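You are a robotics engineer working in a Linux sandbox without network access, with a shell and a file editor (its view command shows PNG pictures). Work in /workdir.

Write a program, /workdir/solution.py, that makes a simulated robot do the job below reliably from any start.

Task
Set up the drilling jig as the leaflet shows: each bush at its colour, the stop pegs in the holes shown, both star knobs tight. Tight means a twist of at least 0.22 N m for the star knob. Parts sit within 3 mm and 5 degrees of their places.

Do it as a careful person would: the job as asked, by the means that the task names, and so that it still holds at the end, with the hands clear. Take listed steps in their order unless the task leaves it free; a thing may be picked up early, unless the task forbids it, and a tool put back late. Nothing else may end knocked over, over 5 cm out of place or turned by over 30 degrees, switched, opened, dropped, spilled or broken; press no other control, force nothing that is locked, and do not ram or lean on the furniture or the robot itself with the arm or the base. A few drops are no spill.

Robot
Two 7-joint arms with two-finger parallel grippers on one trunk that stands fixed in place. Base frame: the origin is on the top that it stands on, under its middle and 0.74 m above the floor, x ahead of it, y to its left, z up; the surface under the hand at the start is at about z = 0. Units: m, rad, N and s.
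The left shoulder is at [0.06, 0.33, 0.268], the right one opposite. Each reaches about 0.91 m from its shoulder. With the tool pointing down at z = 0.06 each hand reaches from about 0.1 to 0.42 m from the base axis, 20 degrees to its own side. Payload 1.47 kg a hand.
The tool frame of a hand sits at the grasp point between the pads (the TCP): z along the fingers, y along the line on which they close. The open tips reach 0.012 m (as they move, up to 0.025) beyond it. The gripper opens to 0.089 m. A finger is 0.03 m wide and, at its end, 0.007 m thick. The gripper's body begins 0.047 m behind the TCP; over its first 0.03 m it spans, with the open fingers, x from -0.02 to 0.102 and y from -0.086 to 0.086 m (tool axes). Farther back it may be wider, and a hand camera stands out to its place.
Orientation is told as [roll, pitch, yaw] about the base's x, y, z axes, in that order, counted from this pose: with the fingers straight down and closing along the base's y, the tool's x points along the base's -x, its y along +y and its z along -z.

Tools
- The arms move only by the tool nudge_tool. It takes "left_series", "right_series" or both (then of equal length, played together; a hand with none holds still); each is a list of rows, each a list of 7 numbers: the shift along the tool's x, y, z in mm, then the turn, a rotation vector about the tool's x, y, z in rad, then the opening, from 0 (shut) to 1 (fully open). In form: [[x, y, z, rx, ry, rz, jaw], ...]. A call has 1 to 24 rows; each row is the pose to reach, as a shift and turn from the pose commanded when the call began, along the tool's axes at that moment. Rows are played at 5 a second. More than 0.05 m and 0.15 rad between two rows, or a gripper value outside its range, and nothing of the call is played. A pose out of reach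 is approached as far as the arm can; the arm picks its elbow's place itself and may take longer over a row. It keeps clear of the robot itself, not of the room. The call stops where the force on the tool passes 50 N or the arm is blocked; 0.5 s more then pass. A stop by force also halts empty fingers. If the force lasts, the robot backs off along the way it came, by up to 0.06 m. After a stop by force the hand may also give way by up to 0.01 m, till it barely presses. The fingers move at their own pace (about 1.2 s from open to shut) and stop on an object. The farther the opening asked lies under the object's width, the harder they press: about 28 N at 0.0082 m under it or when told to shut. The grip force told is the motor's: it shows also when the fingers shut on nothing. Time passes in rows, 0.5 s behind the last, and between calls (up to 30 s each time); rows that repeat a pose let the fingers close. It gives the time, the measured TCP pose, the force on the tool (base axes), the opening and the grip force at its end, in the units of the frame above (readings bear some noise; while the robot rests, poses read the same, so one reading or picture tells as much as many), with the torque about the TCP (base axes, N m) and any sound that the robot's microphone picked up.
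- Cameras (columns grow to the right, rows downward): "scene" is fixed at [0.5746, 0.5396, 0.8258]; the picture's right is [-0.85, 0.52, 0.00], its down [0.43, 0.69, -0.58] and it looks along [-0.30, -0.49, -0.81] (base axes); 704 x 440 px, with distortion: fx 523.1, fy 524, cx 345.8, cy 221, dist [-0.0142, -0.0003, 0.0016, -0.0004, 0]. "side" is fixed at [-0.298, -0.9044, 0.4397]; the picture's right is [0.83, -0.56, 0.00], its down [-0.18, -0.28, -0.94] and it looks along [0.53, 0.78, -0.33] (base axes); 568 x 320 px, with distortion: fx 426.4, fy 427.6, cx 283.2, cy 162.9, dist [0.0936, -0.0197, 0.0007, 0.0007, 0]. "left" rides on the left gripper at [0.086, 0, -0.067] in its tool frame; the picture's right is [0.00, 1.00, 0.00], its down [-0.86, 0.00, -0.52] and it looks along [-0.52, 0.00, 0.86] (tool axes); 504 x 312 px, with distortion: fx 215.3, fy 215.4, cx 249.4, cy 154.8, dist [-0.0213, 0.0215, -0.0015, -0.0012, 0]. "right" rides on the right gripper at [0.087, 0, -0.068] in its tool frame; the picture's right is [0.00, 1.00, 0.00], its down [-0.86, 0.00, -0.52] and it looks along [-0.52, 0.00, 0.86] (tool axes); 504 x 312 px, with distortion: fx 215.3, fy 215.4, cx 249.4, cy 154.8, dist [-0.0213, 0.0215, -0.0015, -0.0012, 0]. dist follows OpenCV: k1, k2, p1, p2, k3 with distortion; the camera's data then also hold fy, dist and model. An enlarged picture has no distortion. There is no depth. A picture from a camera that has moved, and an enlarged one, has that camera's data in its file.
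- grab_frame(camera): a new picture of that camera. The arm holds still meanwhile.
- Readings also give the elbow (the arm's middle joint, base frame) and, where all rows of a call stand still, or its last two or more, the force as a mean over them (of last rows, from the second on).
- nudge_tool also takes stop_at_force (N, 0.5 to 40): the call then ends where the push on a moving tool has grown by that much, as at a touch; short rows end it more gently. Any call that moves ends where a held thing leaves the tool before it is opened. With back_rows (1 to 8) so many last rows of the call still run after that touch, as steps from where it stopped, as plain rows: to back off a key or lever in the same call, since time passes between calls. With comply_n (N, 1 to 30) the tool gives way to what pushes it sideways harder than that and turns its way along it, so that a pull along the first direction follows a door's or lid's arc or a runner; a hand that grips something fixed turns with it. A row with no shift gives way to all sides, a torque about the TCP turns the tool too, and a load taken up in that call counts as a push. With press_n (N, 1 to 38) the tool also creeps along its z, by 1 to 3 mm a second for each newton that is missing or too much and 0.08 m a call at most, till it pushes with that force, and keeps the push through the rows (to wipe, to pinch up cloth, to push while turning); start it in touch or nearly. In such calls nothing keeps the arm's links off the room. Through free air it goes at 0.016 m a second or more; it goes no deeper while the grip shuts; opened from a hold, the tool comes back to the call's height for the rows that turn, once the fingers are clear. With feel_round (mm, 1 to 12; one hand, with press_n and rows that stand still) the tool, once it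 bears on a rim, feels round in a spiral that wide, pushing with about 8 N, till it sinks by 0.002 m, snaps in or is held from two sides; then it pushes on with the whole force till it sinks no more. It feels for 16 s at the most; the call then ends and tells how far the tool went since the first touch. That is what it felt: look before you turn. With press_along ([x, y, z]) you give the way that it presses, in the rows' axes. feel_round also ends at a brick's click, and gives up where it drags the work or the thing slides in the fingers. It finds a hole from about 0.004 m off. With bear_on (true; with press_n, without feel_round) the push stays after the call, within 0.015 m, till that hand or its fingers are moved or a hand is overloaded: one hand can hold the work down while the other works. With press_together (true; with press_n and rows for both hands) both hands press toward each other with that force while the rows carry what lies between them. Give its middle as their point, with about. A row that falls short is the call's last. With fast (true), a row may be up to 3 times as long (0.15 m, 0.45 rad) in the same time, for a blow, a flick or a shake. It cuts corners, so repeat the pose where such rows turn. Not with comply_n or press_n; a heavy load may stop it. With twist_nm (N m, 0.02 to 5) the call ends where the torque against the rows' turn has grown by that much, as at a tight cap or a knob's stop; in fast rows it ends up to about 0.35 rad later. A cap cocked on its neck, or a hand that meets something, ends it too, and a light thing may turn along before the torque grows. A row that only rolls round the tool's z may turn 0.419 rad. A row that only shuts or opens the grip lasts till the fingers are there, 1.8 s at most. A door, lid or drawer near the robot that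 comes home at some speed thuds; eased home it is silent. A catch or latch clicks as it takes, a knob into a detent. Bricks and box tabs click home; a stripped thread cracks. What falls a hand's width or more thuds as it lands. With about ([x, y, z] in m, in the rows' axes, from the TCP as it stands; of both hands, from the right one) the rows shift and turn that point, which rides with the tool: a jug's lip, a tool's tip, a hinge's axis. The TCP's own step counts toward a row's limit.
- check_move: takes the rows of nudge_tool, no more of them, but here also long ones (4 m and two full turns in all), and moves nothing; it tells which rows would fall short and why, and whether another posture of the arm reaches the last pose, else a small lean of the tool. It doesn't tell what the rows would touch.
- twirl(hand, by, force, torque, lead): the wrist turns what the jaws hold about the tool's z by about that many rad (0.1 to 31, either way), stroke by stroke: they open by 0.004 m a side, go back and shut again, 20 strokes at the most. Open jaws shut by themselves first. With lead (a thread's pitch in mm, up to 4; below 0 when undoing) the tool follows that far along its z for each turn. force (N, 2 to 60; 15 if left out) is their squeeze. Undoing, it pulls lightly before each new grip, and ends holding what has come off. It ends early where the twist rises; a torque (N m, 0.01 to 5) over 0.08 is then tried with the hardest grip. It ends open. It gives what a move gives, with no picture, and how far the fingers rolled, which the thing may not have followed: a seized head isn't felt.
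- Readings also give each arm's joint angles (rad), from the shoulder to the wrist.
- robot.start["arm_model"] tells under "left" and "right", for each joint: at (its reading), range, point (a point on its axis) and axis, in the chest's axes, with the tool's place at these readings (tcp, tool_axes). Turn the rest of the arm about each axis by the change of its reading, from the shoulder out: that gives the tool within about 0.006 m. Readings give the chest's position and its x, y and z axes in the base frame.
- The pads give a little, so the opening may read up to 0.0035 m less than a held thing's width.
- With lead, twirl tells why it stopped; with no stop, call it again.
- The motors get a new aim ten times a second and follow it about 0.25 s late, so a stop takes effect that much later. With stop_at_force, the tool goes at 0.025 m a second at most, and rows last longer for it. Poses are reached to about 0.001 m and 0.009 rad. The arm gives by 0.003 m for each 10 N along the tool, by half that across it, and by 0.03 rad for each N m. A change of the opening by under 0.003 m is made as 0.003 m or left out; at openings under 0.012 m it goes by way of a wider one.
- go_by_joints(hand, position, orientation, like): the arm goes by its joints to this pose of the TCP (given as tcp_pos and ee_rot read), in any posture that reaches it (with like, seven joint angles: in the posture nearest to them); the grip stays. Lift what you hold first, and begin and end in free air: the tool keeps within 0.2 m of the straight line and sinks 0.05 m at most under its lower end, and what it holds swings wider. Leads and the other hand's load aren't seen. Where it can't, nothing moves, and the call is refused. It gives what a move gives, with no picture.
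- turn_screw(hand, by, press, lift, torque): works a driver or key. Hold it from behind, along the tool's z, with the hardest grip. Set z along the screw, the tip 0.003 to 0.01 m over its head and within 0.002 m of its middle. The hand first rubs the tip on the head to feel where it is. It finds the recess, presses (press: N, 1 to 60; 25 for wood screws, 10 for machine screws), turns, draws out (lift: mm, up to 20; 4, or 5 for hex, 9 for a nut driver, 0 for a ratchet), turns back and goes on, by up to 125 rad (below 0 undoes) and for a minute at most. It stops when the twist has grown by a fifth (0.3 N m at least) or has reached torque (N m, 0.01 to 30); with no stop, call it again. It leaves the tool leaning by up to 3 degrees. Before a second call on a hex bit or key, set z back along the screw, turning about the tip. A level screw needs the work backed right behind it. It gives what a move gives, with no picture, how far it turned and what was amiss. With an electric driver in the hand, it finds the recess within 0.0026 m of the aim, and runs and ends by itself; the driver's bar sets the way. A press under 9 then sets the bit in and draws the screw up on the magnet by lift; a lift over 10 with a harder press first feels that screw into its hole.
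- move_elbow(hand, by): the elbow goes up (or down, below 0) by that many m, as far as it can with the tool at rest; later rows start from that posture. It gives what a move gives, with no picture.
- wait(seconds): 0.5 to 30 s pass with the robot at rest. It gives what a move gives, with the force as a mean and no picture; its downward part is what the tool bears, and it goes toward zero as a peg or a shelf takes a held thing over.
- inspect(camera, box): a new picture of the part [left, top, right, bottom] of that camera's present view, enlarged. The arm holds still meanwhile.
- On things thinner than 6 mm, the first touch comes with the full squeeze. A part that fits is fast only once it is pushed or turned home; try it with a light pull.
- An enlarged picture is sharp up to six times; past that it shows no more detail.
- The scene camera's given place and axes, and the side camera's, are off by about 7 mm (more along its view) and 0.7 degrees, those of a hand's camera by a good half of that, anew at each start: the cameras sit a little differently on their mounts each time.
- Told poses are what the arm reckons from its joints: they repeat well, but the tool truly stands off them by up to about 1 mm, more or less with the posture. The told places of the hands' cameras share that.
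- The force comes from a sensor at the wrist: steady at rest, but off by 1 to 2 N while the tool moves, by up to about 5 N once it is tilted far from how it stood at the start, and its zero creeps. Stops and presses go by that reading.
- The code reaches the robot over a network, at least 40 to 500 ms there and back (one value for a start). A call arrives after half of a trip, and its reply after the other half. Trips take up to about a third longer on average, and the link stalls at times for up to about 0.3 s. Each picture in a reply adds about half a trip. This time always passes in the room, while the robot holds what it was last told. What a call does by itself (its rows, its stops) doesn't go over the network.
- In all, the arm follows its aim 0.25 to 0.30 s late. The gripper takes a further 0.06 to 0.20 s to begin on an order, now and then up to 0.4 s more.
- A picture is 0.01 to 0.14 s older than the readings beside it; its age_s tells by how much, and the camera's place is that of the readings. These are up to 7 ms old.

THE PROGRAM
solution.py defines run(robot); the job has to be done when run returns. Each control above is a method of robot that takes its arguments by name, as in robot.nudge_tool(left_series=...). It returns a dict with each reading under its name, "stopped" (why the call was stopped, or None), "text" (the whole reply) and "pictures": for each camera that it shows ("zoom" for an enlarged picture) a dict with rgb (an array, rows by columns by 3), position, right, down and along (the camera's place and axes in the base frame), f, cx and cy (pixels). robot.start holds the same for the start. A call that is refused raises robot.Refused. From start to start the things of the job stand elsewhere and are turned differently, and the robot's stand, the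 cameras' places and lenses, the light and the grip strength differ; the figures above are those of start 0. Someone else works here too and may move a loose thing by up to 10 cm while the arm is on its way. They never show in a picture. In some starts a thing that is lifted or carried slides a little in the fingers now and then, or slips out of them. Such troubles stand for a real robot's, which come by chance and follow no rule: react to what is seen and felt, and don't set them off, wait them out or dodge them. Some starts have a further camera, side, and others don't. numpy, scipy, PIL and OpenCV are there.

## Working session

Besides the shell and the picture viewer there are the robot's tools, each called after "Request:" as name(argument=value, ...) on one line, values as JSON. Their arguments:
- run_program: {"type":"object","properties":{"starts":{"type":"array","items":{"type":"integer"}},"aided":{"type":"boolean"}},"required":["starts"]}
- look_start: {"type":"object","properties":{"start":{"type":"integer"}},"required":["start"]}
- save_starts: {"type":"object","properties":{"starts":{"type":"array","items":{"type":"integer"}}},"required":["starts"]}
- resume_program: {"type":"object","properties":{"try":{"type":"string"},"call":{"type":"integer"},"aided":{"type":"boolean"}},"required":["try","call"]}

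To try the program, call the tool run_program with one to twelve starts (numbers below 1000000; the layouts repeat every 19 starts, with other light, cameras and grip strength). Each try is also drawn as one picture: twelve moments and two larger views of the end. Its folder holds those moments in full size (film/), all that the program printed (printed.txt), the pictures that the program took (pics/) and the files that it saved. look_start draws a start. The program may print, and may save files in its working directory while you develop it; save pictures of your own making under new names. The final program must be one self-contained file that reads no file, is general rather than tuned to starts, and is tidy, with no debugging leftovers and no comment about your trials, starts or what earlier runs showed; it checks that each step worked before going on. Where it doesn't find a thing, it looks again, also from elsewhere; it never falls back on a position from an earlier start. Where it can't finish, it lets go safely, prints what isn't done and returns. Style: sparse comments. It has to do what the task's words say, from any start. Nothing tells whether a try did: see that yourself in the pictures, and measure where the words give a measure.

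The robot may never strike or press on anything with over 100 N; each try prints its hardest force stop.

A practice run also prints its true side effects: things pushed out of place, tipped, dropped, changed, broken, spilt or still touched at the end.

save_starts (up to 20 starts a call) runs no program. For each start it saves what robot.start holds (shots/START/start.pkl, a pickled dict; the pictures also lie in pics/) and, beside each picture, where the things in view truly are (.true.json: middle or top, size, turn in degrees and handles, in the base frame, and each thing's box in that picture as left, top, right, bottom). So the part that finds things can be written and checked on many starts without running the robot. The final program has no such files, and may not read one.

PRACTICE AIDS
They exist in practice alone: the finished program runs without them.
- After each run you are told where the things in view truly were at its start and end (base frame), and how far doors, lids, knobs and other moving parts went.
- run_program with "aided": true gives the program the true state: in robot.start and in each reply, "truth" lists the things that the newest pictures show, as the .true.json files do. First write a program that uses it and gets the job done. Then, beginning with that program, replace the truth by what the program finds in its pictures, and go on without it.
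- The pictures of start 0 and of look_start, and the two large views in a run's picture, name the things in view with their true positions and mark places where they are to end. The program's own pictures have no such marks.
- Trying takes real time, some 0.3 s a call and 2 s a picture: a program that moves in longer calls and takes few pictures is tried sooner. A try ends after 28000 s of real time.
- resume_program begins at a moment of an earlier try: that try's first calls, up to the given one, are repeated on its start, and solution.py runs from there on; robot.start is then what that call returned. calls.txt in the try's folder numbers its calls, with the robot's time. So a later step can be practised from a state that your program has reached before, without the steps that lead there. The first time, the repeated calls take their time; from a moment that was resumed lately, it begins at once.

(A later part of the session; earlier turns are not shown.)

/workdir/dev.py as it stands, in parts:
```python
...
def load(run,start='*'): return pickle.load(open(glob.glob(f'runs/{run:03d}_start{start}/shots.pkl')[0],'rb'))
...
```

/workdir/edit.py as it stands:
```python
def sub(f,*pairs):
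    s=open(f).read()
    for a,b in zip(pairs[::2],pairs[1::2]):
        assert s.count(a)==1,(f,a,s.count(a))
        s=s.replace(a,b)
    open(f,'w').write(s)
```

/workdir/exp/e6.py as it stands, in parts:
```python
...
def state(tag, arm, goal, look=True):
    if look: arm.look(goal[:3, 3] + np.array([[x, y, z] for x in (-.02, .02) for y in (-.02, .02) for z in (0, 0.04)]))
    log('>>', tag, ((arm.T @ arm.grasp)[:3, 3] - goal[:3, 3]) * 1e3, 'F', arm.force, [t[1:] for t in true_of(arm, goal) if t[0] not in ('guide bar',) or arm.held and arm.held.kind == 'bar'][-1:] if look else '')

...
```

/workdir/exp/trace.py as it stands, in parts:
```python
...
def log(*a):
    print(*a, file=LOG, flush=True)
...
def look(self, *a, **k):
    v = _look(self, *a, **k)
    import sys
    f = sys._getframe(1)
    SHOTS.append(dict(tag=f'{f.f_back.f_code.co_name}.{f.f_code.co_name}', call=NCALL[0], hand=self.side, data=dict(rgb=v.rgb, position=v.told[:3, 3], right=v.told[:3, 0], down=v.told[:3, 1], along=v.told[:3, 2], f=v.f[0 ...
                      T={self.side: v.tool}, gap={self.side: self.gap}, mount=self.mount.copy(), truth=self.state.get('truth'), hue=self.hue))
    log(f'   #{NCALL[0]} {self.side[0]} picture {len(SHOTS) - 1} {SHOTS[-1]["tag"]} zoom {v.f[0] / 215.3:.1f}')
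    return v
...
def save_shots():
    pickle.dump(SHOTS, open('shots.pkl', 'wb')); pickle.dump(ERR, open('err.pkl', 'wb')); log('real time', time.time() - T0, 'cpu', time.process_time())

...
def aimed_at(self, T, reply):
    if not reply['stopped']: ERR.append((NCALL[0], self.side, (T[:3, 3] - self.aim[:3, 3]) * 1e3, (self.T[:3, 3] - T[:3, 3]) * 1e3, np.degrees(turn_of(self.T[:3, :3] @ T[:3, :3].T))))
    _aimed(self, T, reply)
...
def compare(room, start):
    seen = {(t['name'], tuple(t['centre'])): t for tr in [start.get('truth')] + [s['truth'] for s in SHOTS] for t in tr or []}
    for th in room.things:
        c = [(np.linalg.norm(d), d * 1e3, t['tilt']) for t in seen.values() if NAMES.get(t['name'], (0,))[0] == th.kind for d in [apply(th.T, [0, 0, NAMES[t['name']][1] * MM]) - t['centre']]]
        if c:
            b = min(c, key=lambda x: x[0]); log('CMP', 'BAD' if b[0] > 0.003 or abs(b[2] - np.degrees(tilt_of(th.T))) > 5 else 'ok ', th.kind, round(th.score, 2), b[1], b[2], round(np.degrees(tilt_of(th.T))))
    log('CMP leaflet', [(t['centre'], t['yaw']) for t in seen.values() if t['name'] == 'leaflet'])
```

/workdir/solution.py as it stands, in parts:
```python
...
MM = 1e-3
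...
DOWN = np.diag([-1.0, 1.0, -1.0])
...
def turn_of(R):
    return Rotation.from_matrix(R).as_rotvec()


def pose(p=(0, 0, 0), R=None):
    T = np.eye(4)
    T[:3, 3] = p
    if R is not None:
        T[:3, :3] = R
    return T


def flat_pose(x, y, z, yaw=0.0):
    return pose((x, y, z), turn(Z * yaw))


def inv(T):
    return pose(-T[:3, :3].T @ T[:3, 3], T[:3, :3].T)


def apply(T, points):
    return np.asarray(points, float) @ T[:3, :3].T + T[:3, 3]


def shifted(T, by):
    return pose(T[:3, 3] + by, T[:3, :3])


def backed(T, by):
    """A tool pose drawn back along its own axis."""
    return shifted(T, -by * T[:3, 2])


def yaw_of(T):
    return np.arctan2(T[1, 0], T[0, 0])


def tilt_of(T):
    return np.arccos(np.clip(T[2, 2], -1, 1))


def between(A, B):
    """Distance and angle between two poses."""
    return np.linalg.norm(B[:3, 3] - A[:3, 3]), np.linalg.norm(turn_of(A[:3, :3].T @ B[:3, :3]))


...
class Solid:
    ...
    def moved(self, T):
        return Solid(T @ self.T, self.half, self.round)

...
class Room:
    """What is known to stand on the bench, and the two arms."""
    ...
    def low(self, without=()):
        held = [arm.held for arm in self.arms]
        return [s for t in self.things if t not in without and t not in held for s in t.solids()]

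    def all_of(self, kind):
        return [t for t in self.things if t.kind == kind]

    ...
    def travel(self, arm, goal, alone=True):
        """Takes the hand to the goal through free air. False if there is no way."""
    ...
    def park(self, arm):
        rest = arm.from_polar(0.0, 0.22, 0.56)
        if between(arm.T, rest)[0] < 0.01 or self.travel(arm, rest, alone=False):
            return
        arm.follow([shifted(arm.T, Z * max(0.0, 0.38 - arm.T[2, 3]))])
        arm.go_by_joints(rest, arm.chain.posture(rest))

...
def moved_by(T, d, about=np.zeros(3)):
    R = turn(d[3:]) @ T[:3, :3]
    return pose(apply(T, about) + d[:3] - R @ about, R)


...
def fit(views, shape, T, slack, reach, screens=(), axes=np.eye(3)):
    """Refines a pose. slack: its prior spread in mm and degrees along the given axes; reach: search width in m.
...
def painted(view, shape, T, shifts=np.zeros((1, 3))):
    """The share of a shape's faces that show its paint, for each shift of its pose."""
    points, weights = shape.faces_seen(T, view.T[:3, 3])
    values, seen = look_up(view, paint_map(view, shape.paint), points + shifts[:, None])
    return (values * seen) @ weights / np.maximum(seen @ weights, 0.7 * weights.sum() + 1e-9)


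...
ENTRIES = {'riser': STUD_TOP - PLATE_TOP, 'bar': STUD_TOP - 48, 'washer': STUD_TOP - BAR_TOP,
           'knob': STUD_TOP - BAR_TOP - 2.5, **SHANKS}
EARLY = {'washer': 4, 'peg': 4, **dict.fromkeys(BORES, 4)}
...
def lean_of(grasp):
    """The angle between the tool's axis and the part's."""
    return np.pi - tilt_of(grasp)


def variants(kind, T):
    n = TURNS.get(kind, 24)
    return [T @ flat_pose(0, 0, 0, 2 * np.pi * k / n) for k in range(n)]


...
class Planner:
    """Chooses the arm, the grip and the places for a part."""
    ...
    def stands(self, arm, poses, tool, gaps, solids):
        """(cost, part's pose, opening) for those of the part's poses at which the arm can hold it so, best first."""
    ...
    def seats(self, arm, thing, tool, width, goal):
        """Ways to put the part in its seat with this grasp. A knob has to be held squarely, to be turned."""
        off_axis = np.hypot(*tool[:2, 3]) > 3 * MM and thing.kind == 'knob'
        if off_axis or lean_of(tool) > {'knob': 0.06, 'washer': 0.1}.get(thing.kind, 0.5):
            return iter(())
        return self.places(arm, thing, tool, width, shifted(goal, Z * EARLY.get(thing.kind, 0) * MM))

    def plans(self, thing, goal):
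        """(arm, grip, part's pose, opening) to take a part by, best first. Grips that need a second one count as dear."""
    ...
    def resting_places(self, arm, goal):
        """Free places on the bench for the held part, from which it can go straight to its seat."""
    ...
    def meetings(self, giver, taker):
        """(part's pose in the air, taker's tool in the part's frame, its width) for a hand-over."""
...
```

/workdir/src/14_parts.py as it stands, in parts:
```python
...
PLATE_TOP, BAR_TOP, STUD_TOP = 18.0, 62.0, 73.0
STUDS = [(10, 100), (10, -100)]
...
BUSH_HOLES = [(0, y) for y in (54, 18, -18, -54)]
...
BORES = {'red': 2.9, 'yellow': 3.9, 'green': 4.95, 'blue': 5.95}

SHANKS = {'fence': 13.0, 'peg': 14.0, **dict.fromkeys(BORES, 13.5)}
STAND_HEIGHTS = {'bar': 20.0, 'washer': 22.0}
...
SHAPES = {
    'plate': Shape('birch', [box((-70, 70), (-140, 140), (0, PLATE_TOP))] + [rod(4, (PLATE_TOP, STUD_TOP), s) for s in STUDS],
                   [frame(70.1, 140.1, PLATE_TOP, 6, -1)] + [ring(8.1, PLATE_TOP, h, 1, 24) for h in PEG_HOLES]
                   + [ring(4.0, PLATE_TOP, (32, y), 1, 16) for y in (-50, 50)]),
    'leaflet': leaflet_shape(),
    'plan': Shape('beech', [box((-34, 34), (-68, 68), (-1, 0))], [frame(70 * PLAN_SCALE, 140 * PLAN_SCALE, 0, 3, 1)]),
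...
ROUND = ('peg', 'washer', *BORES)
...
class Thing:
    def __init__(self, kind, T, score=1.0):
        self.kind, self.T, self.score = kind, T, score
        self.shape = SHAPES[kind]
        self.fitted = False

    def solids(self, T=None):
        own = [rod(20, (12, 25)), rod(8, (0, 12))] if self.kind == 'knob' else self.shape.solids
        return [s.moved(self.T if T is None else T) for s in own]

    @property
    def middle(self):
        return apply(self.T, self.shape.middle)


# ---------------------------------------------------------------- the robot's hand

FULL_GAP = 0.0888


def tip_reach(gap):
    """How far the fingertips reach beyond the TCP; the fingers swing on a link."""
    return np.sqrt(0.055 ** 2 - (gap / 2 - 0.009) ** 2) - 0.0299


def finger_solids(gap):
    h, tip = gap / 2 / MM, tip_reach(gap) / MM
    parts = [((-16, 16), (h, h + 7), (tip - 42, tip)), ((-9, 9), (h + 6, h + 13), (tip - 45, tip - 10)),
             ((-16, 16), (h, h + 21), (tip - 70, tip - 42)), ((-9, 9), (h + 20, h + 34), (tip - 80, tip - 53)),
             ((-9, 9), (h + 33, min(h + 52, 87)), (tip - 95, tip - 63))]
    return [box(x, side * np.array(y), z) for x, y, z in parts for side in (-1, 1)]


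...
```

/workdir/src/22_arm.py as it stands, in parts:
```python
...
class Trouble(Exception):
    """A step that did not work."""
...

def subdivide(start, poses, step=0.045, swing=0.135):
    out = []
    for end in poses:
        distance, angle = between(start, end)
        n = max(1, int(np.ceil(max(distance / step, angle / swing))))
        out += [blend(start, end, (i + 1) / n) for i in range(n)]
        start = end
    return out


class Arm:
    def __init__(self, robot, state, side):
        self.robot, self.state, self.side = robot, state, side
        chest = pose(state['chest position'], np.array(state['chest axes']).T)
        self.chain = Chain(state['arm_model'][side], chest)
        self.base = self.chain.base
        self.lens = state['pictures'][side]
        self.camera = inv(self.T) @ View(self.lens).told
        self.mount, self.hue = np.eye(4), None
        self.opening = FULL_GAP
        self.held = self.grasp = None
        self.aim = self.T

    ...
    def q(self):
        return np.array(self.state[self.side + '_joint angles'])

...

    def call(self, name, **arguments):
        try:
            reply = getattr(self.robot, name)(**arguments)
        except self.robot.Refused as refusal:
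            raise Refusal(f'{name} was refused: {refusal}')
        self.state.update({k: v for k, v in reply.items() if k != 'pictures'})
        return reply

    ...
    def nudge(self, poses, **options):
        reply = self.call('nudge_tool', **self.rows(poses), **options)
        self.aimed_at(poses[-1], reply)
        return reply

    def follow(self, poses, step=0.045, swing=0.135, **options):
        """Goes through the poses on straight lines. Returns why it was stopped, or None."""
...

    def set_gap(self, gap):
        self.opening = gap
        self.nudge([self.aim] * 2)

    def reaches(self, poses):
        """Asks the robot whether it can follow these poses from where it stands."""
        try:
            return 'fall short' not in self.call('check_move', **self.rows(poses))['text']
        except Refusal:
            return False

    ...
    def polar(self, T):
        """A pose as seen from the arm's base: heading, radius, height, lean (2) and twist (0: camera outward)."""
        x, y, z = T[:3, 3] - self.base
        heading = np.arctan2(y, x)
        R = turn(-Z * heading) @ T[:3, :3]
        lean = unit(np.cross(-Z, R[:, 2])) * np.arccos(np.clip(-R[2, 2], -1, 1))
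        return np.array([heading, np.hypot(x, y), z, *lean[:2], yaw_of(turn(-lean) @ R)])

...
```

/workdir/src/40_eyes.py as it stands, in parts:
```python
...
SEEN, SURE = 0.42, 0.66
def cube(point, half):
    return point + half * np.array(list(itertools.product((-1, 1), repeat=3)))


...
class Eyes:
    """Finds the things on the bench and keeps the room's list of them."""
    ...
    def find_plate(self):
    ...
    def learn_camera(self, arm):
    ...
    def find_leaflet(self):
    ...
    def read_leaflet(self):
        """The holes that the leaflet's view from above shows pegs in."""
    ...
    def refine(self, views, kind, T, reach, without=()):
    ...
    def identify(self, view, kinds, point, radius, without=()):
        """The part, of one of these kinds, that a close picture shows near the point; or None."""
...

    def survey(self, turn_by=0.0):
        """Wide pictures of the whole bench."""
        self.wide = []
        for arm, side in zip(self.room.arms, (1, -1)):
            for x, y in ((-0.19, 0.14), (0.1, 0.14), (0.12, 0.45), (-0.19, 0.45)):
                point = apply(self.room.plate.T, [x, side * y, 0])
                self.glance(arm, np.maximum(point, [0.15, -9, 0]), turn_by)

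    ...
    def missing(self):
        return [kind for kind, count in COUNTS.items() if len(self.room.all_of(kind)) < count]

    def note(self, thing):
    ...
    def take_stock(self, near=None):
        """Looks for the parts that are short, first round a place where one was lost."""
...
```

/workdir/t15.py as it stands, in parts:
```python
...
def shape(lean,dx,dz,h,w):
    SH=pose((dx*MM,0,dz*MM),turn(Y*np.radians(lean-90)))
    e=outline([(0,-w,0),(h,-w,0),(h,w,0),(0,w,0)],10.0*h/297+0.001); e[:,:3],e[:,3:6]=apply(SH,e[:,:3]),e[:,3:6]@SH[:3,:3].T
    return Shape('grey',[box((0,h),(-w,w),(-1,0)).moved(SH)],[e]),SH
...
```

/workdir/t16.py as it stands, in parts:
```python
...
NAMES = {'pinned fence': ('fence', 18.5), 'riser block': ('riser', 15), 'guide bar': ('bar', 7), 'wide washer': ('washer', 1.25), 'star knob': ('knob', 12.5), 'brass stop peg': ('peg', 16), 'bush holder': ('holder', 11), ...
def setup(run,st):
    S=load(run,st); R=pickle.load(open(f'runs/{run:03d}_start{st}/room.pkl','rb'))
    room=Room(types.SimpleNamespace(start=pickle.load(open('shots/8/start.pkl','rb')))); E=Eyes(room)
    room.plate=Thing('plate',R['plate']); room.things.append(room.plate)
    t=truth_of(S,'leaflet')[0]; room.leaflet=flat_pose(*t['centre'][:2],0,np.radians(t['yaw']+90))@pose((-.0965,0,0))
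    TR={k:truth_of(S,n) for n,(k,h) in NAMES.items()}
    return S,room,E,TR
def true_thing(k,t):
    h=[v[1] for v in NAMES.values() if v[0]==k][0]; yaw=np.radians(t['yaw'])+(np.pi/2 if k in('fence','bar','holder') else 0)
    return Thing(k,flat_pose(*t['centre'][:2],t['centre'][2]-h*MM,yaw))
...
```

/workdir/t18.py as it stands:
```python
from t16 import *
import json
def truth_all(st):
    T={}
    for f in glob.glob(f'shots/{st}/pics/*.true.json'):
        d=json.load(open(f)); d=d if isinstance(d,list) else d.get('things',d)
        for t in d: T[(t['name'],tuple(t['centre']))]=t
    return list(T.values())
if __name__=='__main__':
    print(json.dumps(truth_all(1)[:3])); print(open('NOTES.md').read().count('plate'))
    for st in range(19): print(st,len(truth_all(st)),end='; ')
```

```bash
cd /workdir && cat > src/52_hands.py <<'E'
# ---------------------------------------------------------------- taking and carrying

IN_HAND = np.array([3, 0.7, 3, 1, 5, 1])


def corners_of(thing, T=None, grow=1.25):
    points = apply(thing.T if T is None else T, thing.shape.hull)
    middle = (points.min(0) + points.max(0)) / 2
    return middle + (points - middle) * grow


def hover_for(thing):
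    return 0.12 if thing.shape.radius > 0.05 else 0.07


class Hands:
    """Takes parts, passes them from hand to hand and sets them down."""

    def __init__(self, room, eyes):
        self.room, self.eyes, self.planner = room, eyes, Planner(room)

    def pick(self, thing, goal):
        """The arm that now holds the part; None if the part has shifted, so that the grip has to be chosen anew."""
        room = self.room
        for arm, grip, T, gap in self.planner.plans(thing, goal)[:10]:
            if room.travel(arm, backed(T @ grip.T, hover_for(thing))) and arm.reaches([T @ grip.T]):
                break
        else:
            raise Trouble(f'no grip on the {thing.name} can be reached')
        arm.set_gap(gap + 0.02)
        tool = inv(thing.T) @ T @ grip.T
        distance, angle = self.eyes.look_again(arm, thing)
        if distance > 2.5 * MM or angle > 0.07:
            return None
        flat = thing.kind == 'washer' and thing.T[2, 3] < (thing.T @ tool)[2, 3] - tip_reach(grip.width)
        self.close_on(arm, thing, thing.T @ tool, grip.width, gap, 2 * MM * flat)
        self.note_hold(arm)
        on_jig = room.plate.solids()[0].distance(thing.middle * [1, 1, 0]) < 1e-6
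        up = shifted(arm.aim, Z * (0.022 + ENTRIES[thing.kind] * MM * on_jig))
        if arm.follow([up], step=0.01, stop_at_force=35) or arm.follow([backed(arm.aim, 0.04)], step=0.02):
            raise Trouble(f'the {thing.name} could not be lifted')
        return arm

    def close_on(self, arm, thing, at, width, gap, beyond=0.0):
        """beyond: how far the fingertips feel on for the surface under a thin part."""
        arm.opening = gap
        arm.follow([at], step=0.01, stop_at_force=5)
        if between(arm.T, at)[0] > 3 * MM:
            raise Trouble(f'the fingers met something on their way to the {thing.name}')
        if beyond:
            arm.follow([backed(at, -2 * beyond)], step=0.5 * MM, stop_at_force=2)
        arm.set_gap(0.0)
        if abs(arm.gap - width) > 4 * MM:
            arm.set_gap(gap)
            raise Trouble(f'the fingers missed the {thing.name}')
        arm.held, arm.width, arm.grasp, arm.bias = thing, width, inv(arm.T) @ thing.T, np.zeros(3)

    def note_hold(self, arm):
        """Finds the part in the fingers while its depth is still known, and how far a free fit is off from that."""
        thing = arm.held
        view = arm.look(corners_of(thing))
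        axes, back = view.tool[:3, :3], inv(view.tool)
        T, score = fit([view], thing.shape, thing.T, (2, 3, 0.1, 1.5, 1.5, 4), 3 * MM, axes=axes)
        if score > 0.3:
            free = fit([view], thing.shape, T, IN_HAND, 2 * MM, axes=axes)[0]
            log('hold', thing.kind, round(score, 2), ((back @ T) - arm.grasp)[:3, 3] * 1e3, 'bias', (back @ free - back @ T)[:3, 3] * 1e3)
            arm.grasp, arm.bias = back @ T, (back @ free - back @ T)[:3, 3]

    def has_slid(self, arm):
        """Measures the part in the fingers anew."""
        thing, was = arm.held, arm.grasp
        if arm.is_empty:
            raise Trouble(f'the {thing.name} has left the fingers')
        view = arm.look(corners_of(thing, arm.T @ was, 1.25 + 0.01 / thing.shape.radius))
        tries = [(0, 0, 0, 1)] + [(x, z, angle, 1.5) for x, z, angle in itertools.product((-6, 0, 6), (0, 6), (-0.25, 0, 0.25))]
        best, most = None, 0.0
        for x, z, angle, wide in tries:
            start = shifted(moved_by(was, np.r_[x * MM, 0, z * MM, 0, angle, 0], apply(inv(was), Z * 0.018)), arm.bias)
            T, score = fit([view], thing.shape, view.tool @ start, wide * IN_HAND, wide * 3 * MM, axes=view.tool[:3, :3])
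            if score > most + 0.03:
                best, most = T, score
            if most > 0.55:
                break
        if most < 0.3:
            raise Trouble(f'the {thing.name} is not to be seen in the fingers')
        arm.grasp = shifted(inv(view.tool) @ best, -arm.bias)
        distance, angle = between(was, arm.grasp)
        log('held', thing.kind, round(most, 2), (arm.grasp - was)[:3, 3] * 1e3, np.degrees(turn_of(arm.grasp[:3, :3] @ was[:3, :3].T)))
        return distance > 2 * MM or angle > 0.04

    def let_go(self, arm, T):
        thing = arm.held
        arm.set_gap(arm.width + 0.007)
        arm.held, thing.T = None, T
        if arm.follow([backed(arm.aim, 0.03)], step=0.01, stop_at_force=6):
            raise Trouble(f'the fingers caught on something beside the {thing.name}')
        arm.follow([backed(arm.aim, hover_for(thing) - 0.03)])
        arm.set_gap(arm.width + 0.03)

    def set_down(self, arm, goal):
        """Stands the held part on a free place on the bench."""
        thing, room = arm.held, self.room
        for T in itertools.islice(self.planner.resting_places(arm, goal), 6):
            if room.travel(arm, shifted(T @ inv(arm.grasp), Z * 0.06)) and arm.reaches([T @ inv(arm.grasp)]):
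                self.has_slid(arm)
                at = T @ inv(arm.grasp)
                arm.follow([shifted(at, Z * 0.004)], step=0.01, stop_at_force=4) \
                    or arm.follow([shifted(at, -Z * 0.004)], step=0.001, stop_at_force=2.5)
                if arm.T[2, 3] < at[2, 3] + 0.003:
                    return self.let_go(arm, T)
                arm.follow([shifted(arm.aim, Z * 0.06)])
        raise Trouble(f'there is no place to set the {thing.name} down')

    def hand_over(self, giver):
        """Passes the held part to the other hand, which takes it from its top."""
        room, thing, taker = self.room, giver.held, self.room.other(giver)
        for T, take, width in itertools.islice(self.planner.meetings(giver, taker), 6):
            if (room.travel(giver, T @ inv(giver.grasp)) and room.travel(taker, backed(T @ take, 0.08), alone=False)
                    and taker.reaches([T @ take])):
                break
        else:
            raise Trouble(f'the hands find no way to pass the {thing.name}')
        taker.set_gap(width + 0.03)
        self.has_slid(giver)
        thing.T = giver.T @ giver.grasp
        views = [arm.look(corners_of(thing, grow=1.5)) for arm in (giver, taker)]
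        views[1].screens += [s.moved(giver.T) for s in finger_solids(giver.gap)]
        thing.T, score = fit(views, thing.shape, thing.T, (2, 2, 2, 2, 2, 2), 3 * MM)
        log('meeting', round(score, 2), (thing.T - giver.T @ giver.grasp)[:3, 3] * 1e3, np.degrees(turn_of(thing.T[:3, :3] @ (giver.T @ giver.grasp)[:3, :3].T)))
        if score < 0.3:
            raise Trouble(f'the {thing.name} is not to be seen between the hands')
        self.close_on(taker, thing, thing.T @ take, width, width + 0.012)
        giver.set_gap(giver.width + 0.012)
        giver.held = None
        giver.follow([backed(giver.aim, 0.08)], step=0.01, stop_at_force=8)
        self.note_hold(taker)
        return taker
E
cat > src/54_fitter.py <<'E'
# ---------------------------------------------------------------- putting parts in their seats

PITCH, TIGHT, STROKE = 1.25 * MM, 0.27, 4 * np.pi / 3
PUSH_FITS = ('peg', *BORES)


class Fitter(Hands):
    """Brings a held part to its seat, which is told in the frame of the part that it goes on."""

    def bring(self, arm, base, seat):
        """Takes the part over its seat. Returns the seat as seen from there; None if this grasp won't do."""
        room, thing = self.room, arm.held
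        for _ in range(3):
            for _, T, _ in itertools.islice(self.planner.seats(arm, thing, inv(arm.grasp), arm.width, base.T @ seat), 5):
                at = T @ inv(arm.grasp)
                if room.travel(arm, shifted(at, Z * (ENTRIES[thing.kind] * MM + 0.045))) and arm.reaches([at]):
                    break
            else:
                return None
            if not self.has_slid(arm):
                turned = inv(base.T) @ shifted(T, -Z * EARLY.get(thing.kind, 0) * MM)
                return self.sighted(arm, base, arm.look(cube(T[:3, 3], 0.045))) @ turned
        return None

    def sighted(self, arm, base, view):
        """The base's pose as this arm's camera has it."""
        T = arm.plate if base is self.room.plate else base.T
        screens = self.room.low([base]) + (arm.held.solids(view.tool @ arm.grasp) if arm.held else [])
        seen, score = fit([view], base.shape, T, (1, 1, 0.3, 0, 0, 0.3), 1.5 * MM, screens)
        log('base', round(score, 2), (seen - T)[:3, 3] * 1e3, round(np.degrees(yaw_of(seen) - yaw_of(T)), 2))
        return seen if score > 0.45 else T

    def push(self, arm, floor, most, step, zero):
        """Presses down, giving way sideways, till the tool is down to floor or pushes with most. Returns its height."""
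        for _ in range(45):
            force = arm.force - zero
            if force[2] > most or arm.T[2, 3] < floor:
                break
            side = 0.25 * MM * force[:2] * (np.linalg.norm(force[:2]) > 0.8)
            if arm.nudge([shifted(arm.aim, [*side, -step])] * 2)['stopped']:
                break
        height = arm.T[2, 3]
        arm.nudge([pose(arm.T[:3, 3], arm.aim[:3, :3])] * 2)
        return height

    def insert(self, arm, goal):
        """Lowers the part into its seat and lets go."""
        thing = arm.held
        kind, at, entry = thing.kind, goal @ inv(arm.grasp), ENTRIES[thing.kind] * MM
        arm.follow([shifted(at, Z * (entry + 0.04))])
        if arm.follow([shifted(at, Z * (entry + 0.003))], step=0.01, stop_at_force=4):
            raise Trouble(f'the {thing.name} met something over its seat')
        arm.nudge([arm.aim] * 2)
        zero, probe = arm.force, 2.5 * MM if kind in PUSH_FITS else 5 * MM
        touched = arm.follow([shifted(at, Z * (entry - probe))], step=MM, stop_at_force=3)
        log('>> probe', kind, (arm.T - at)[:3, 3] * 1e3 - [0, 0, entry * 1e3], touched)
        if kind == 'knob':
            self.screw_down(arm)
            return self.let_go(arm, goal)
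        if touched and not arm.is_empty:
            arm.nudge([arm.aim] * 4, press_n=8, feel_round=3 if kind in PUSH_FITS else 4,
                      press_along=(arm.aim[:3, :3].T @ -Z).tolist())
            arm.aim = pose(arm.T[:3, 3], arm.aim[:3, :3])
        if arm.is_empty or arm.T[2, 3] > at[2, 3] + entry - 1.2 * MM:
            raise Trouble(f'the {thing.name} did not find its way in')
        if kind in PUSH_FITS:
            above, allowed = self.push(arm, at[2, 3] + entry - 5 * MM, 14, MM, zero) - at[2, 3], entry - 3 * MM
        else:
            early = EARLY.get(kind, 0) * MM
            if arm.T[2, 3] > at[2, 3] + early + 2 * MM:
                arm.follow([shifted(arm.aim, Z * (at[2, 3] + early + MM - arm.aim[2, 3]))], step=0.004, stop_at_force=4)
            above, allowed = self.push(arm, at[2, 3] + (early or -MM), 4 if early else 12, 2 * MM, zero) - at[2, 3], early + 2 * MM
        log('>> in', kind, (arm.T - at)[:3, 3] * 1e3, round(above * 1e3, 1))
        if above > allowed:
            raise Trouble(f'the {thing.name} stuck on its way down')
        self.let_go(arm, goal)

    def screw_down(self, arm):
        """Turns the knob on the stud, stroke by stroke, until it is tight."""
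        zero, turned = arm.torque[2], 0.0
        for stroke in range(16):
            by = float(np.clip(STROKE / 2 - arm.q[6], 0.6, STROKE))
            stopped = arm.roll(by, PITCH, twist_nm=0.3)
            turned += by
            if stopped and not arm.is_empty:
                for _ in range(5):
                    if zero - arm.torque[2] > TIGHT:
                        log('>> tight', round(zero - arm.torque[2], 2), round(turned, 1))
                        return
                    arm.roll(0.2, 0.0, twist_nm=0.08)
            if arm.is_empty:
                break
            if stroke == 0:
                down = arm.aim
                if not arm.follow([backed(down, 0.006)], step=MM, stop_at_force=3):
                    raise Trouble('the knob did not take the thread')
                arm.follow([down])
            arm.set_gap(0.047)
            arm.roll(-STROKE)
            arm.set_gap(0.0)
        raise Trouble('the knob did not become tight')

    def press_home(self, arm, thing):
        """Pushes on a part's top with the shut fingers. Returns how high over its seat it ends."""
        tool = pose(Z * (thing.shape.hull[:, 2].max() + tip_reach(0.0)), DOWN)
        ways = self.planner.stands(arm, variants(thing.kind, thing.T), tool, (0.0,), self.room.solids([thing]))
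        for _, T, _ in sorted(itertools.islice(ways, 12), key=lambda way: way[0] + between(arm.T, way[1] @ tool)[1])[:3]:
            at = T @ tool
            if self.room.travel(arm, backed(at, 0.045)):
                arm.set_gap(0.0)
                zero = arm.force
                arm.follow([backed(at, -0.002)], step=0.002, stop_at_force=3)
                above = self.push(arm, at[2, 3] - 0.003, 36, 2 * MM, zero) - at[2, 3]
                log('>> pressed', thing.kind, round(above * 1e3, 1))
                arm.follow([backed(arm.aim, hover_for(thing))], step=0.02)
                arm.set_gap(0.05)
                return above
        raise Trouble(f'the {thing.name} cannot be pressed home')

    def height_over_seat(self, arm, thing, base):
        """How high the part is seen over its seat; None if it is not seen there, or askew."""
        view = arm.look(cube(thing.middle, thing.shape.radius + 0.012))
        seat = self.sighted(arm, base, view) @ inv(base.T) @ thing.T
        play = 0.5 if thing.shape.radius > 0.05 else 0.15
        slack = (play, play, 3, 2, 2, 0 if thing.kind in ROUND else 15 if thing.kind == 'knob' else 2)
        starts = [seat @ flat_pose(0, 0, 0, yaw) for yaw in ((0, 0.35, 0.7) if thing.kind == 'knob' else (0,))]
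        T, score = max((fit([view], thing.shape, T, slack, 3 * MM, self.room.low([thing])) for T in starts), key=lambda f: f[1])
        log('>> seen', thing.kind, round(score, 2), round(painted(view, thing.shape, T)[0], 2), (T - seat)[:3, 3] * 1e3, round(np.degrees(tilt_of(T)), 1), round(np.degrees(yaw_of(inv(seat) @ T)), 1))
        if score < 0.35 or tilt_of(T) > np.radians(4):
            return None
        if thing.kind == 'bar':
            thing.T = flat_pose(*T[:2, 3], seat[2, 3], yaw_of(T))
        return T[2, 3] - seat[2, 3]
E
cat > src/60_job.py <<'E'
# ---------------------------------------------------------------- the job

ATTEMPTS = 12


class Job:
    def __init__(self, robot):
        self.room = Room(robot)
        self.eyes = Eyes(self.room)
        self.hands = Fitter(self.room, self.eyes)
        self.lost_at = None
        self.left_to_do = ['everything']

    def look_round(self):
        """Finds the jig and the parts and reads the leaflet. Returns the steps: (kind, kind of its base, seat in mm)."""
        room, eyes = self.room, self.eyes
        for arm in room.arms:
            arm.follow([shifted(arm.T, Z * max(0.0, 0.37 - arm.T[2, 3]))])
        for arm in room.arms:
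            room.park(arm)
        eyes.find_plate()
        eyes.find_leaflet()
        for arm in room.arms[::-1]:
            eyes.learn_camera(arm)
        eyes.find_leaflet()
        pegs = eyes.read_leaflet()
        eyes.take_stock()
        log('STOCK', pegs, eyes.missing()); compare(room, room.arms[0].robot.start)
        if not room.all_of('bar'):
            raise Trouble('the guide bar was not found')
        steps = [('fence', 'plate', (32, 0, 5))] + [('riser', 'plate', (*stud, PLATE_TOP)) for stud in STUDS]
        steps += [('bar', 'plate', (10, 0, 48))] + [('washer', 'plate', (*stud, BAR_TOP)) for stud in STUDS]
        steps += [('knob', 'plate', (*stud, BAR_TOP + 2.5)) for stud in STUDS]
        steps += [(colour, 'bar', (*hole, 0.5)) for colour, hole in zip(room.all_of('bar')[0].marks, BUSH_HOLES)]
        return steps + [('peg', 'plate', (*hole, 4)) for hole in pegs]

    def loose(self, kind, goal, attempt):
        """A part of this kind that is not in the jig yet."""
        room = self.room
        for afresh in (False, True):
            if afresh:
                room.things = [t for t in room.things if t.fitted or t is room.plate]
            if kind in self.eyes.missing():
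                self.eyes.take_stock(self.lost_at)
            things = sorted((t for t in room.all_of(kind) if not t.fitted), key=lambda t: np.linalg.norm(t.middle - goal[:3, 3]))
            if things:
                return things[attempt // 4 % len(things)]
        raise Missing(f'a {NAMES[kind]} was not found')

    def advance(self, kind, base, seat, attempt, regrasp):
        """Takes a step as far as it goes in one go. True once the part sits in its place."""
        room, hands = self.room, self.hands
        arm = next((arm for arm in room.arms if arm.held), None)
        if arm is None:
            self.at_hand = self.loose(kind, base.T @ seat, attempt)
            arm, regrasp = hands.pick(self.at_hand, base.T @ seat), False
            if arm is None:
                return False
        if lean_of(arm.grasp) > 1.1:
            arm = hands.hand_over(arm)
        goal = None if regrasp else hands.bring(arm, base, seat)
        if goal is None:
            hands.set_down(arm, base.T @ seat)
            return False
        thing = arm.held
        hands.insert(arm, goal)
        thing.fitted = self.settle(arm, thing, base)
        if not thing.fitted:
            raise Trouble(f'the {thing.name} does not sit in its place')
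        return True

    def settle(self, arm, thing, base):
        """Sees that a part is down in its seat, and presses on it if that can help."""
        hands = self.hands
        for attempt in range(3):
            felt = hands.press_home(arm, thing) if thing.kind in PUSH_FITS or (attempt and thing.kind in ('fence', 'bar')) else None
            seen = hands.height_over_seat(arm, thing, base)
            if seen is None:
                return False
            if abs(seen if felt is None else felt) < 2.2 * MM:
                return True
        return False

    def recover(self):
        """Draws the hands back, and forgets where the part at hand was unless it is still held."""
        room = self.room
        for arm in room.arms:
            arm.call('wait', seconds=0.7)
            if arm.held and arm.is_empty:
                arm.held.T, arm.held = arm.T @ arm.grasp, None
            if arm.T[2, 3] < 0.16:
                arm.follow([pose(arm.T[:3, 3], arm.aim[:3, :3])])
                arm.follow([shifted(arm.aim, Z * 0.075)], step=0.01, stop_at_force=35)
        thing = self.at_hand
        if thing in room.things and not thing.fitted and all(arm.held is not thing for arm in room.arms):
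            room.things.remove(thing)
            self.lost_at = thing.middle

    def do(self, kind, base_kind, place):
        base, seat, failures = self.room.all_of(base_kind)[0], pose(np.array(place) * MM), 0
        for attempt in range(ATTEMPTS):
            log('STEP', kind, place, attempt)
            self.at_hand = self.at_hand if attempt else None
            try:
                if self.advance(kind, base, seat, attempt, failures % 3 == 2):
                    return
            except Missing:
                raise
            except Trouble as trouble:
                print(f'Trying again: {trouble}.'); log('TROUBLE', trouble)
                failures += 1
                self.recover()
        raise Trouble(f'the {NAMES[kind]} could not be put in its place')

    def work(self):
        steps = self.look_round()
        for done, step in enumerate(steps):
            self.left_to_do = [NAMES[kind] for kind, _, _ in steps[done:]]
            self.do(*step)
        self.left_to_do = []

    def clear_hands(self):
        for arm in self.room.arms:
            if arm.held:
                self.hands.set_down(arm, self.room.plate.T)
            self.room.park(arm)


def run(robot):
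    job = Job(robot)
    for part in (job.work, job.clear_hands):
        try:
            part()
        except Trouble as trouble:
            print(f'Stopped: {trouble}.'); log('STOPPED', trouble)
    print('Not done: ' + ', '.join(job.left_to_do) if job.left_to_do else 'The jig is set up.')
E
python3 - <<'E'
from edit import sub
sub('src/22_arm.py','''def subdivide(''','''class Missing(Trouble):
    """A part that is nowhere to be seen."""


def subdivide(''',
"        self.held = self.grasp = None\n","        self.held = self.grasp = self.width = self.bias = self.plate = None\n",
'''    def call(self, name, **arguments):''','''    @property
    def torque(self):
        return np.array(self.state[self.side + '_ft_torque'])

    @property
    def is_empty(self):
        return self.gap < self.width - 5 * MM

    def call(self, name, **arguments):''',
'''    def set_gap(self, gap):
        self.opening = gap
''','''    def roll(self, by, pitch=0.0, **options):
        """Turns the tool about its axis, following a thread of this pitch. Returns why it was stopped, or None."""
        steps = np.linspace(0, by, max(int(abs(by) / 0.36), 3) + 2)[1:]
        rows = [[0, 0, float(a * pitch / (2 * np.pi) / MM), 0, 0, float(a), self.opening / FULL_GAP] for a in steps]
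        reply = self.call('nudge_tool', **{self.side + '_series': rows}, **options)
        self.aimed_at(self.aim @ flat_pose(0, 0, by * pitch / (2 * np.pi), by), reply)
        if reply['stopped']:
            self.aim = self.T
        return reply['stopped']

    def set_gap(self, gap):
        self.opening = min(gap, FULL_GAP)
''')
sub('src/14_parts.py',"SHANKS = {","NAMES = {'fence': 'fence', 'riser': 'riser block', 'bar': 'guide bar', 'washer': 'washer', 'knob': 'star knob',\n         'peg': 'stop peg', **{colour: colour + ' bush' for colour in BORES}}\nSHANKS = {",
"        self.shape = SHAPES[kind]\n        self.fitted = False","        self.shape, self.name = SHAPES[kind], NAMES.get(kind, kind)\n        self.fitted = False")
sub('src/40_eyes.py','''    def survey(self, turn_by=0.0):''','''    def look_again(self, arm, thing):
        """Brings a part's pose up to date from where the hand hovers. Returns how far it has shifted and turned."""
        was, radius = thing.T, thing.shape.radius
        view = arm.look(cube(thing.middle, 0.85 * radius + 0.012))
        T, score = self.refine([view], thing.kind, was, 3 * MM, [thing])
        if score < min(0.85 * thing.score, SURE):
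            other = self.identify(view, (thing.kind,), thing.middle, 0.025, [thing])
            if other and other.score > score + 0.05:
                T, score = other.T, other.score
        log('again', thing.kind, round(score, 2), (T - was)[:3, 3] * 1e3, round(np.degrees(between(was, T)[1]), 1))
        if score < SEEN:
            raise Trouble(f'the {thing.name} is no longer where it was')
        thing.T = T
        return between(was, T)

    def survey(self, turn_by=0.0):''')
s=open('exp/trace.py').read().replace('NAMES','TNAMES')
s+='''
_run = run
def run(robot):
    try:
        _run(robot)
    finally:
        save_shots()
'''
open('exp/trace.py','w').write(s)
E
sed -i 's/NAMES/TNAMES/g' t16.py
./mk exp/trace.py; python3 -m pyflakes solution.py 2>/dev/null | head
cat > t19.py <<'E'
from t16 import *
from t18 import truth_all
lib.compare=lambda *a:None
S,room,E,TR=setup(15,96); R=pickle.load(open('runs/015_start96/room.pkl','rb'))
for k,T,sc in R['things'][1:]: E.note(Thing(k,T,sc))
E.note(true_thing('knob',[t for t in TR['knob'] if t['centre'][1]<-0.3][0]))
P=Planner(room); pl=room.plate.T
G={'fence':(32,0,5),'riser':(10,100,18),'bar':(10,0,48),'washer':(10,100,62),'knob':(10,100,64.5),'peg':(-42,80,4),**dict.fromkeys(BORES,(10,54,48.5))}
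for th in room.things[2:]:
    t=time.time(); pp=P.plans(th,pl@pose(np.array(G[th.kind])*MM)); print('   ',th.middle*1e3,round(time.time()-t,1))
    if tilt_of(th.T)>.6:
      for arm,grip,T,gap in pp[:6]:
        arm.held,arm.grasp,arm.width=th,inv(grip.T),grip.width; arm.state[arm.side+'_finger_gap']=grip.width; t=time.time()
        if lean_of(grip.T)>1.1:
            m=list(itertools.islice(P.meetings(arm,room.other(arm)),2)); print('   meet',arm.side,[(arm.polar(M@grip.T).round(2),room.other(arm).polar(M@take).round(2),take[:3,3]*1e3) for M,take,w in m],time.time()-t)
        else: print('   rest',[T[:3,3] for T in itertools.islice(P.resting_places(arm,pl@pose(np.array(G[th.kind])*MM)),2)],time.time()-t)
        arm.held=None
E
python3 t19.py 2>&1 | grep -v FOUND | sed 's/np.float64//g;s/array//g' | cut -c1-330
```

```text
1984 solution.py
plans bar 7 [(0.03, 'l', 0.0, 0.0, 52), (0.28, 'l', 0.25, 0.0, 52), (0.29, 'l', 0.25, 0.0, 52), (0.34, 'l', 0.0, 0.0, 52)]
    [296.195 297.12   27.   ] 0.2
plans washer 24 [(0.8, 'r', 0.25, 0.0, 38), (0.8, 'r', 0.25, 0.0, 38), (0.86, 'r', 0.25, 0.0, 38), (0.87, 'r', 0.25, 0.0, 38)]
    [219.323 343.281  23.25 ] 8.2
plans washer 89 [(2.62, 'l', 0.75, 0.3, 38), (2.62, 'l', 0.75, 0.3, 38), (2.71, 'r', 0.38, 0.15, 38), (2.77, 'l', 0.75, 0.3, 38)]
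    [213.771 390.436  23.25 ] 25.3
plans fence 18 [(3.1, 'r', 0.0, 1.57, 38), (3.16, 'r', 0.0, 1.57, 38), (3.3, 'r', 0.0, 1.57, 32), (3.31, 'l', 0.0, 1.57, 38)]
    [ 366.95  -114.536    9.516] 0.4
   meet right [(([ 0.78,  0.47,  0.4 ,  0.83, -0.31,  2.17]), ([-0.81,  0.41,  0.42, -0.82, -0.34, -2.14]), ([ 0. , 32. , 43.1])), (([ 0.78,  0.47,  0.4 ,  0.83, -0.31,  2.17]), ([-0.81,  0.41,  0.42, -0.82, -0.34,  1.01]), ([ 0. , 32. , 43.1]))] 0.33376002311706543
   meet right [(([ 0.93,  0.42,  0.34,  0.19, -0.87, -0.74]), ([-0.97,  0.36,  0.32, -0.16, -0.87, -2.36]), ([ 0. , 25. , 43.1])), (([ 0.93,  0.42,  0.34,  0.19, -0.87, -0.74]), ([-0.99,  0.36,  0.31, -0.14, -0.88, -2.35]), ([ 0. , 32. , 43.1]))] 0.33734846115112305
   meet right [(([ 1.03,  0.39,  0.31,  0.07, -0.91,  2.34]), ([-0.88,  0.39,  0.34, -0.2 , -0.9 ,  0.66]), ([  0. , -25. ,  43.1])), (([ 1.03,  0.39,  0.31,  0.07, -0.91,  2.34]), ([-0.87,  0.39,  0.34, -0.21, -0.89,  0.65]), ([ -0. , -32. ,  43.1]))] 0.3280148506164551
   meet left [(([-1.03,  0.39,  0.31, -0.07, -0.91, -2.34]), ([ 0.88,  0.39,  0.34,  0.2 , -0.9 , -0.66]), ([ 0. , 25. , 43.1])), (([-1.03,  0.39,  0.31, -0.07, -0.91, -2.34]), ([ 0.87,  0.39,  0.34,  0.21, -0.89, -0.65]), ([ 0. , 32. , 43.1]))] 0.3280069828033447
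   meet right [(([ 1.  ,  0.4 ,  0.33,  0.45, -0.64, -1.01]), ([-0.83,  0.41,  0.33, -0.55, -0.56,  0.85]), ([ -0. , -32. ,  43.1])), (([ 0.85,  0.45,  0.42,  0.85, -0.34, -1.07]), ([-0.72,  0.46,  0.39, -0.89, -0.22, -2.2 ]), ([ -0. , -32. ,  43.1]))] 0.33976292610168457
   meet left [(([-0.78,  0.47,  0.4 , -0.83, -0.31, -2.17]), ([ 0.81,  0.41,  0.42,  0.82, -0.34,  2.14]), ([ -0. , -32. ,  43.1])), (([-0.78,  0.47,  0.4 , -0.83, -0.31, -2.17]), ([ 0.81,  0.41,  0.42,  0.82, -0.34, -1.01]), ([ -0. , -32. ,  43.1]))] 0.3265502452850342
plans riser 23 [(0.96, 'r', 0.25, 0.0, 50), (1.22, 'r', 0.38, 0.15, 50), (1.23, 'r', 0.47, 0.15, 50), (1.28, 'r', 0.47, 0.15, 50)]
    [159.418 257.148  15.   ] 1.6
plans knob 22 [(0.01, 'l', 0.0, 0.0, 49), (0.01, 'l', 0.0, 0.0, 49), (0.41, 'l', 0.4, 0.0, 49), (0.41, 'l', 0.4, 0.0, 49)]
    [ 104.103 -116.477   18.5  ] 0.9
plans red 16 [(0.44, 'l', 0.0, 0.0, 36), (0.44, 'l', 0.0, 0.0, 36), (0.68, 'l', 0.25, 0.0, 36), (0.68, 'l', 0.25, 0.0, 36)]
    [ 215.539 -320.801   20.   ] 4.9
plans yellow 10 [(0.16, 'l', 0.0, 0.0, 36), (0.16, 'l', 0.0, 0.0, 36), (0.26, 'r', 0.25, 0.0, 36), (0.28, 'r', 0.25, 0.0, 36)]
    [ 209.306 -175.801   20.   ] 2.2
plans green 2 [(4.75, 'r', 2.35, 0.9, 36), (4.83, 'r', 2.75, 0.9, 36)]
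    [ 399.656 -383.119   12.193] 1.6
   rest [([0.42, 0.3 , 0.  ]), ([0.42, 0.32, 0.  ])] 0.7683086395263672
   rest [([0.42, 0.3 , 0.  ]), ([0.42, 0.32, 0.  ])] 0.7699234485626221
plans blue 16 [(0.28, 'l', 0.0, 0.0, 36), (0.28, 'l', 0.0, 0.0, 36), (0.51, 'l', 0.25, 0.0, 36), (0.52, 'l', 0.25, 0.0, 36)]
    [ 240.097 -226.949   20.   ] 4.2
plans peg 8 [(0.3, 'r', 0.25, 0.0, 36), (0.3, 'r', 0.25, 0.0, 36), (0.44, 'r', 0.25, 0.0, 36), (0.52, 'r', 0.25, 0.0, 36)]
    [ 199.446 -491.855   23.   ] 3.8
plans peg 8 [(0.6, 'r', 0.38, 0.15, 36), (0.6, 'r', 0.38, 0.15, 36), (0.68, 'r', 0.38, 0.15, 36), (0.7, 'r', 0.38, 0.15, 36)]
    [ 227.19  -448.713   23.   ] 5.4
plans riser 6 [(0.45, 'l', 0.4, 0.0, 50), (0.53, 'r', 0.4, 0.0, 50), (0.57, 'l', 0.38, 0.15, 50), (0.64, 'r', 0.38, 0.15, 50)]
    [111.083  12.654  15.   ] 0.5
plans knob 0 []
    [ 117. -404.   19.] 1.9
```

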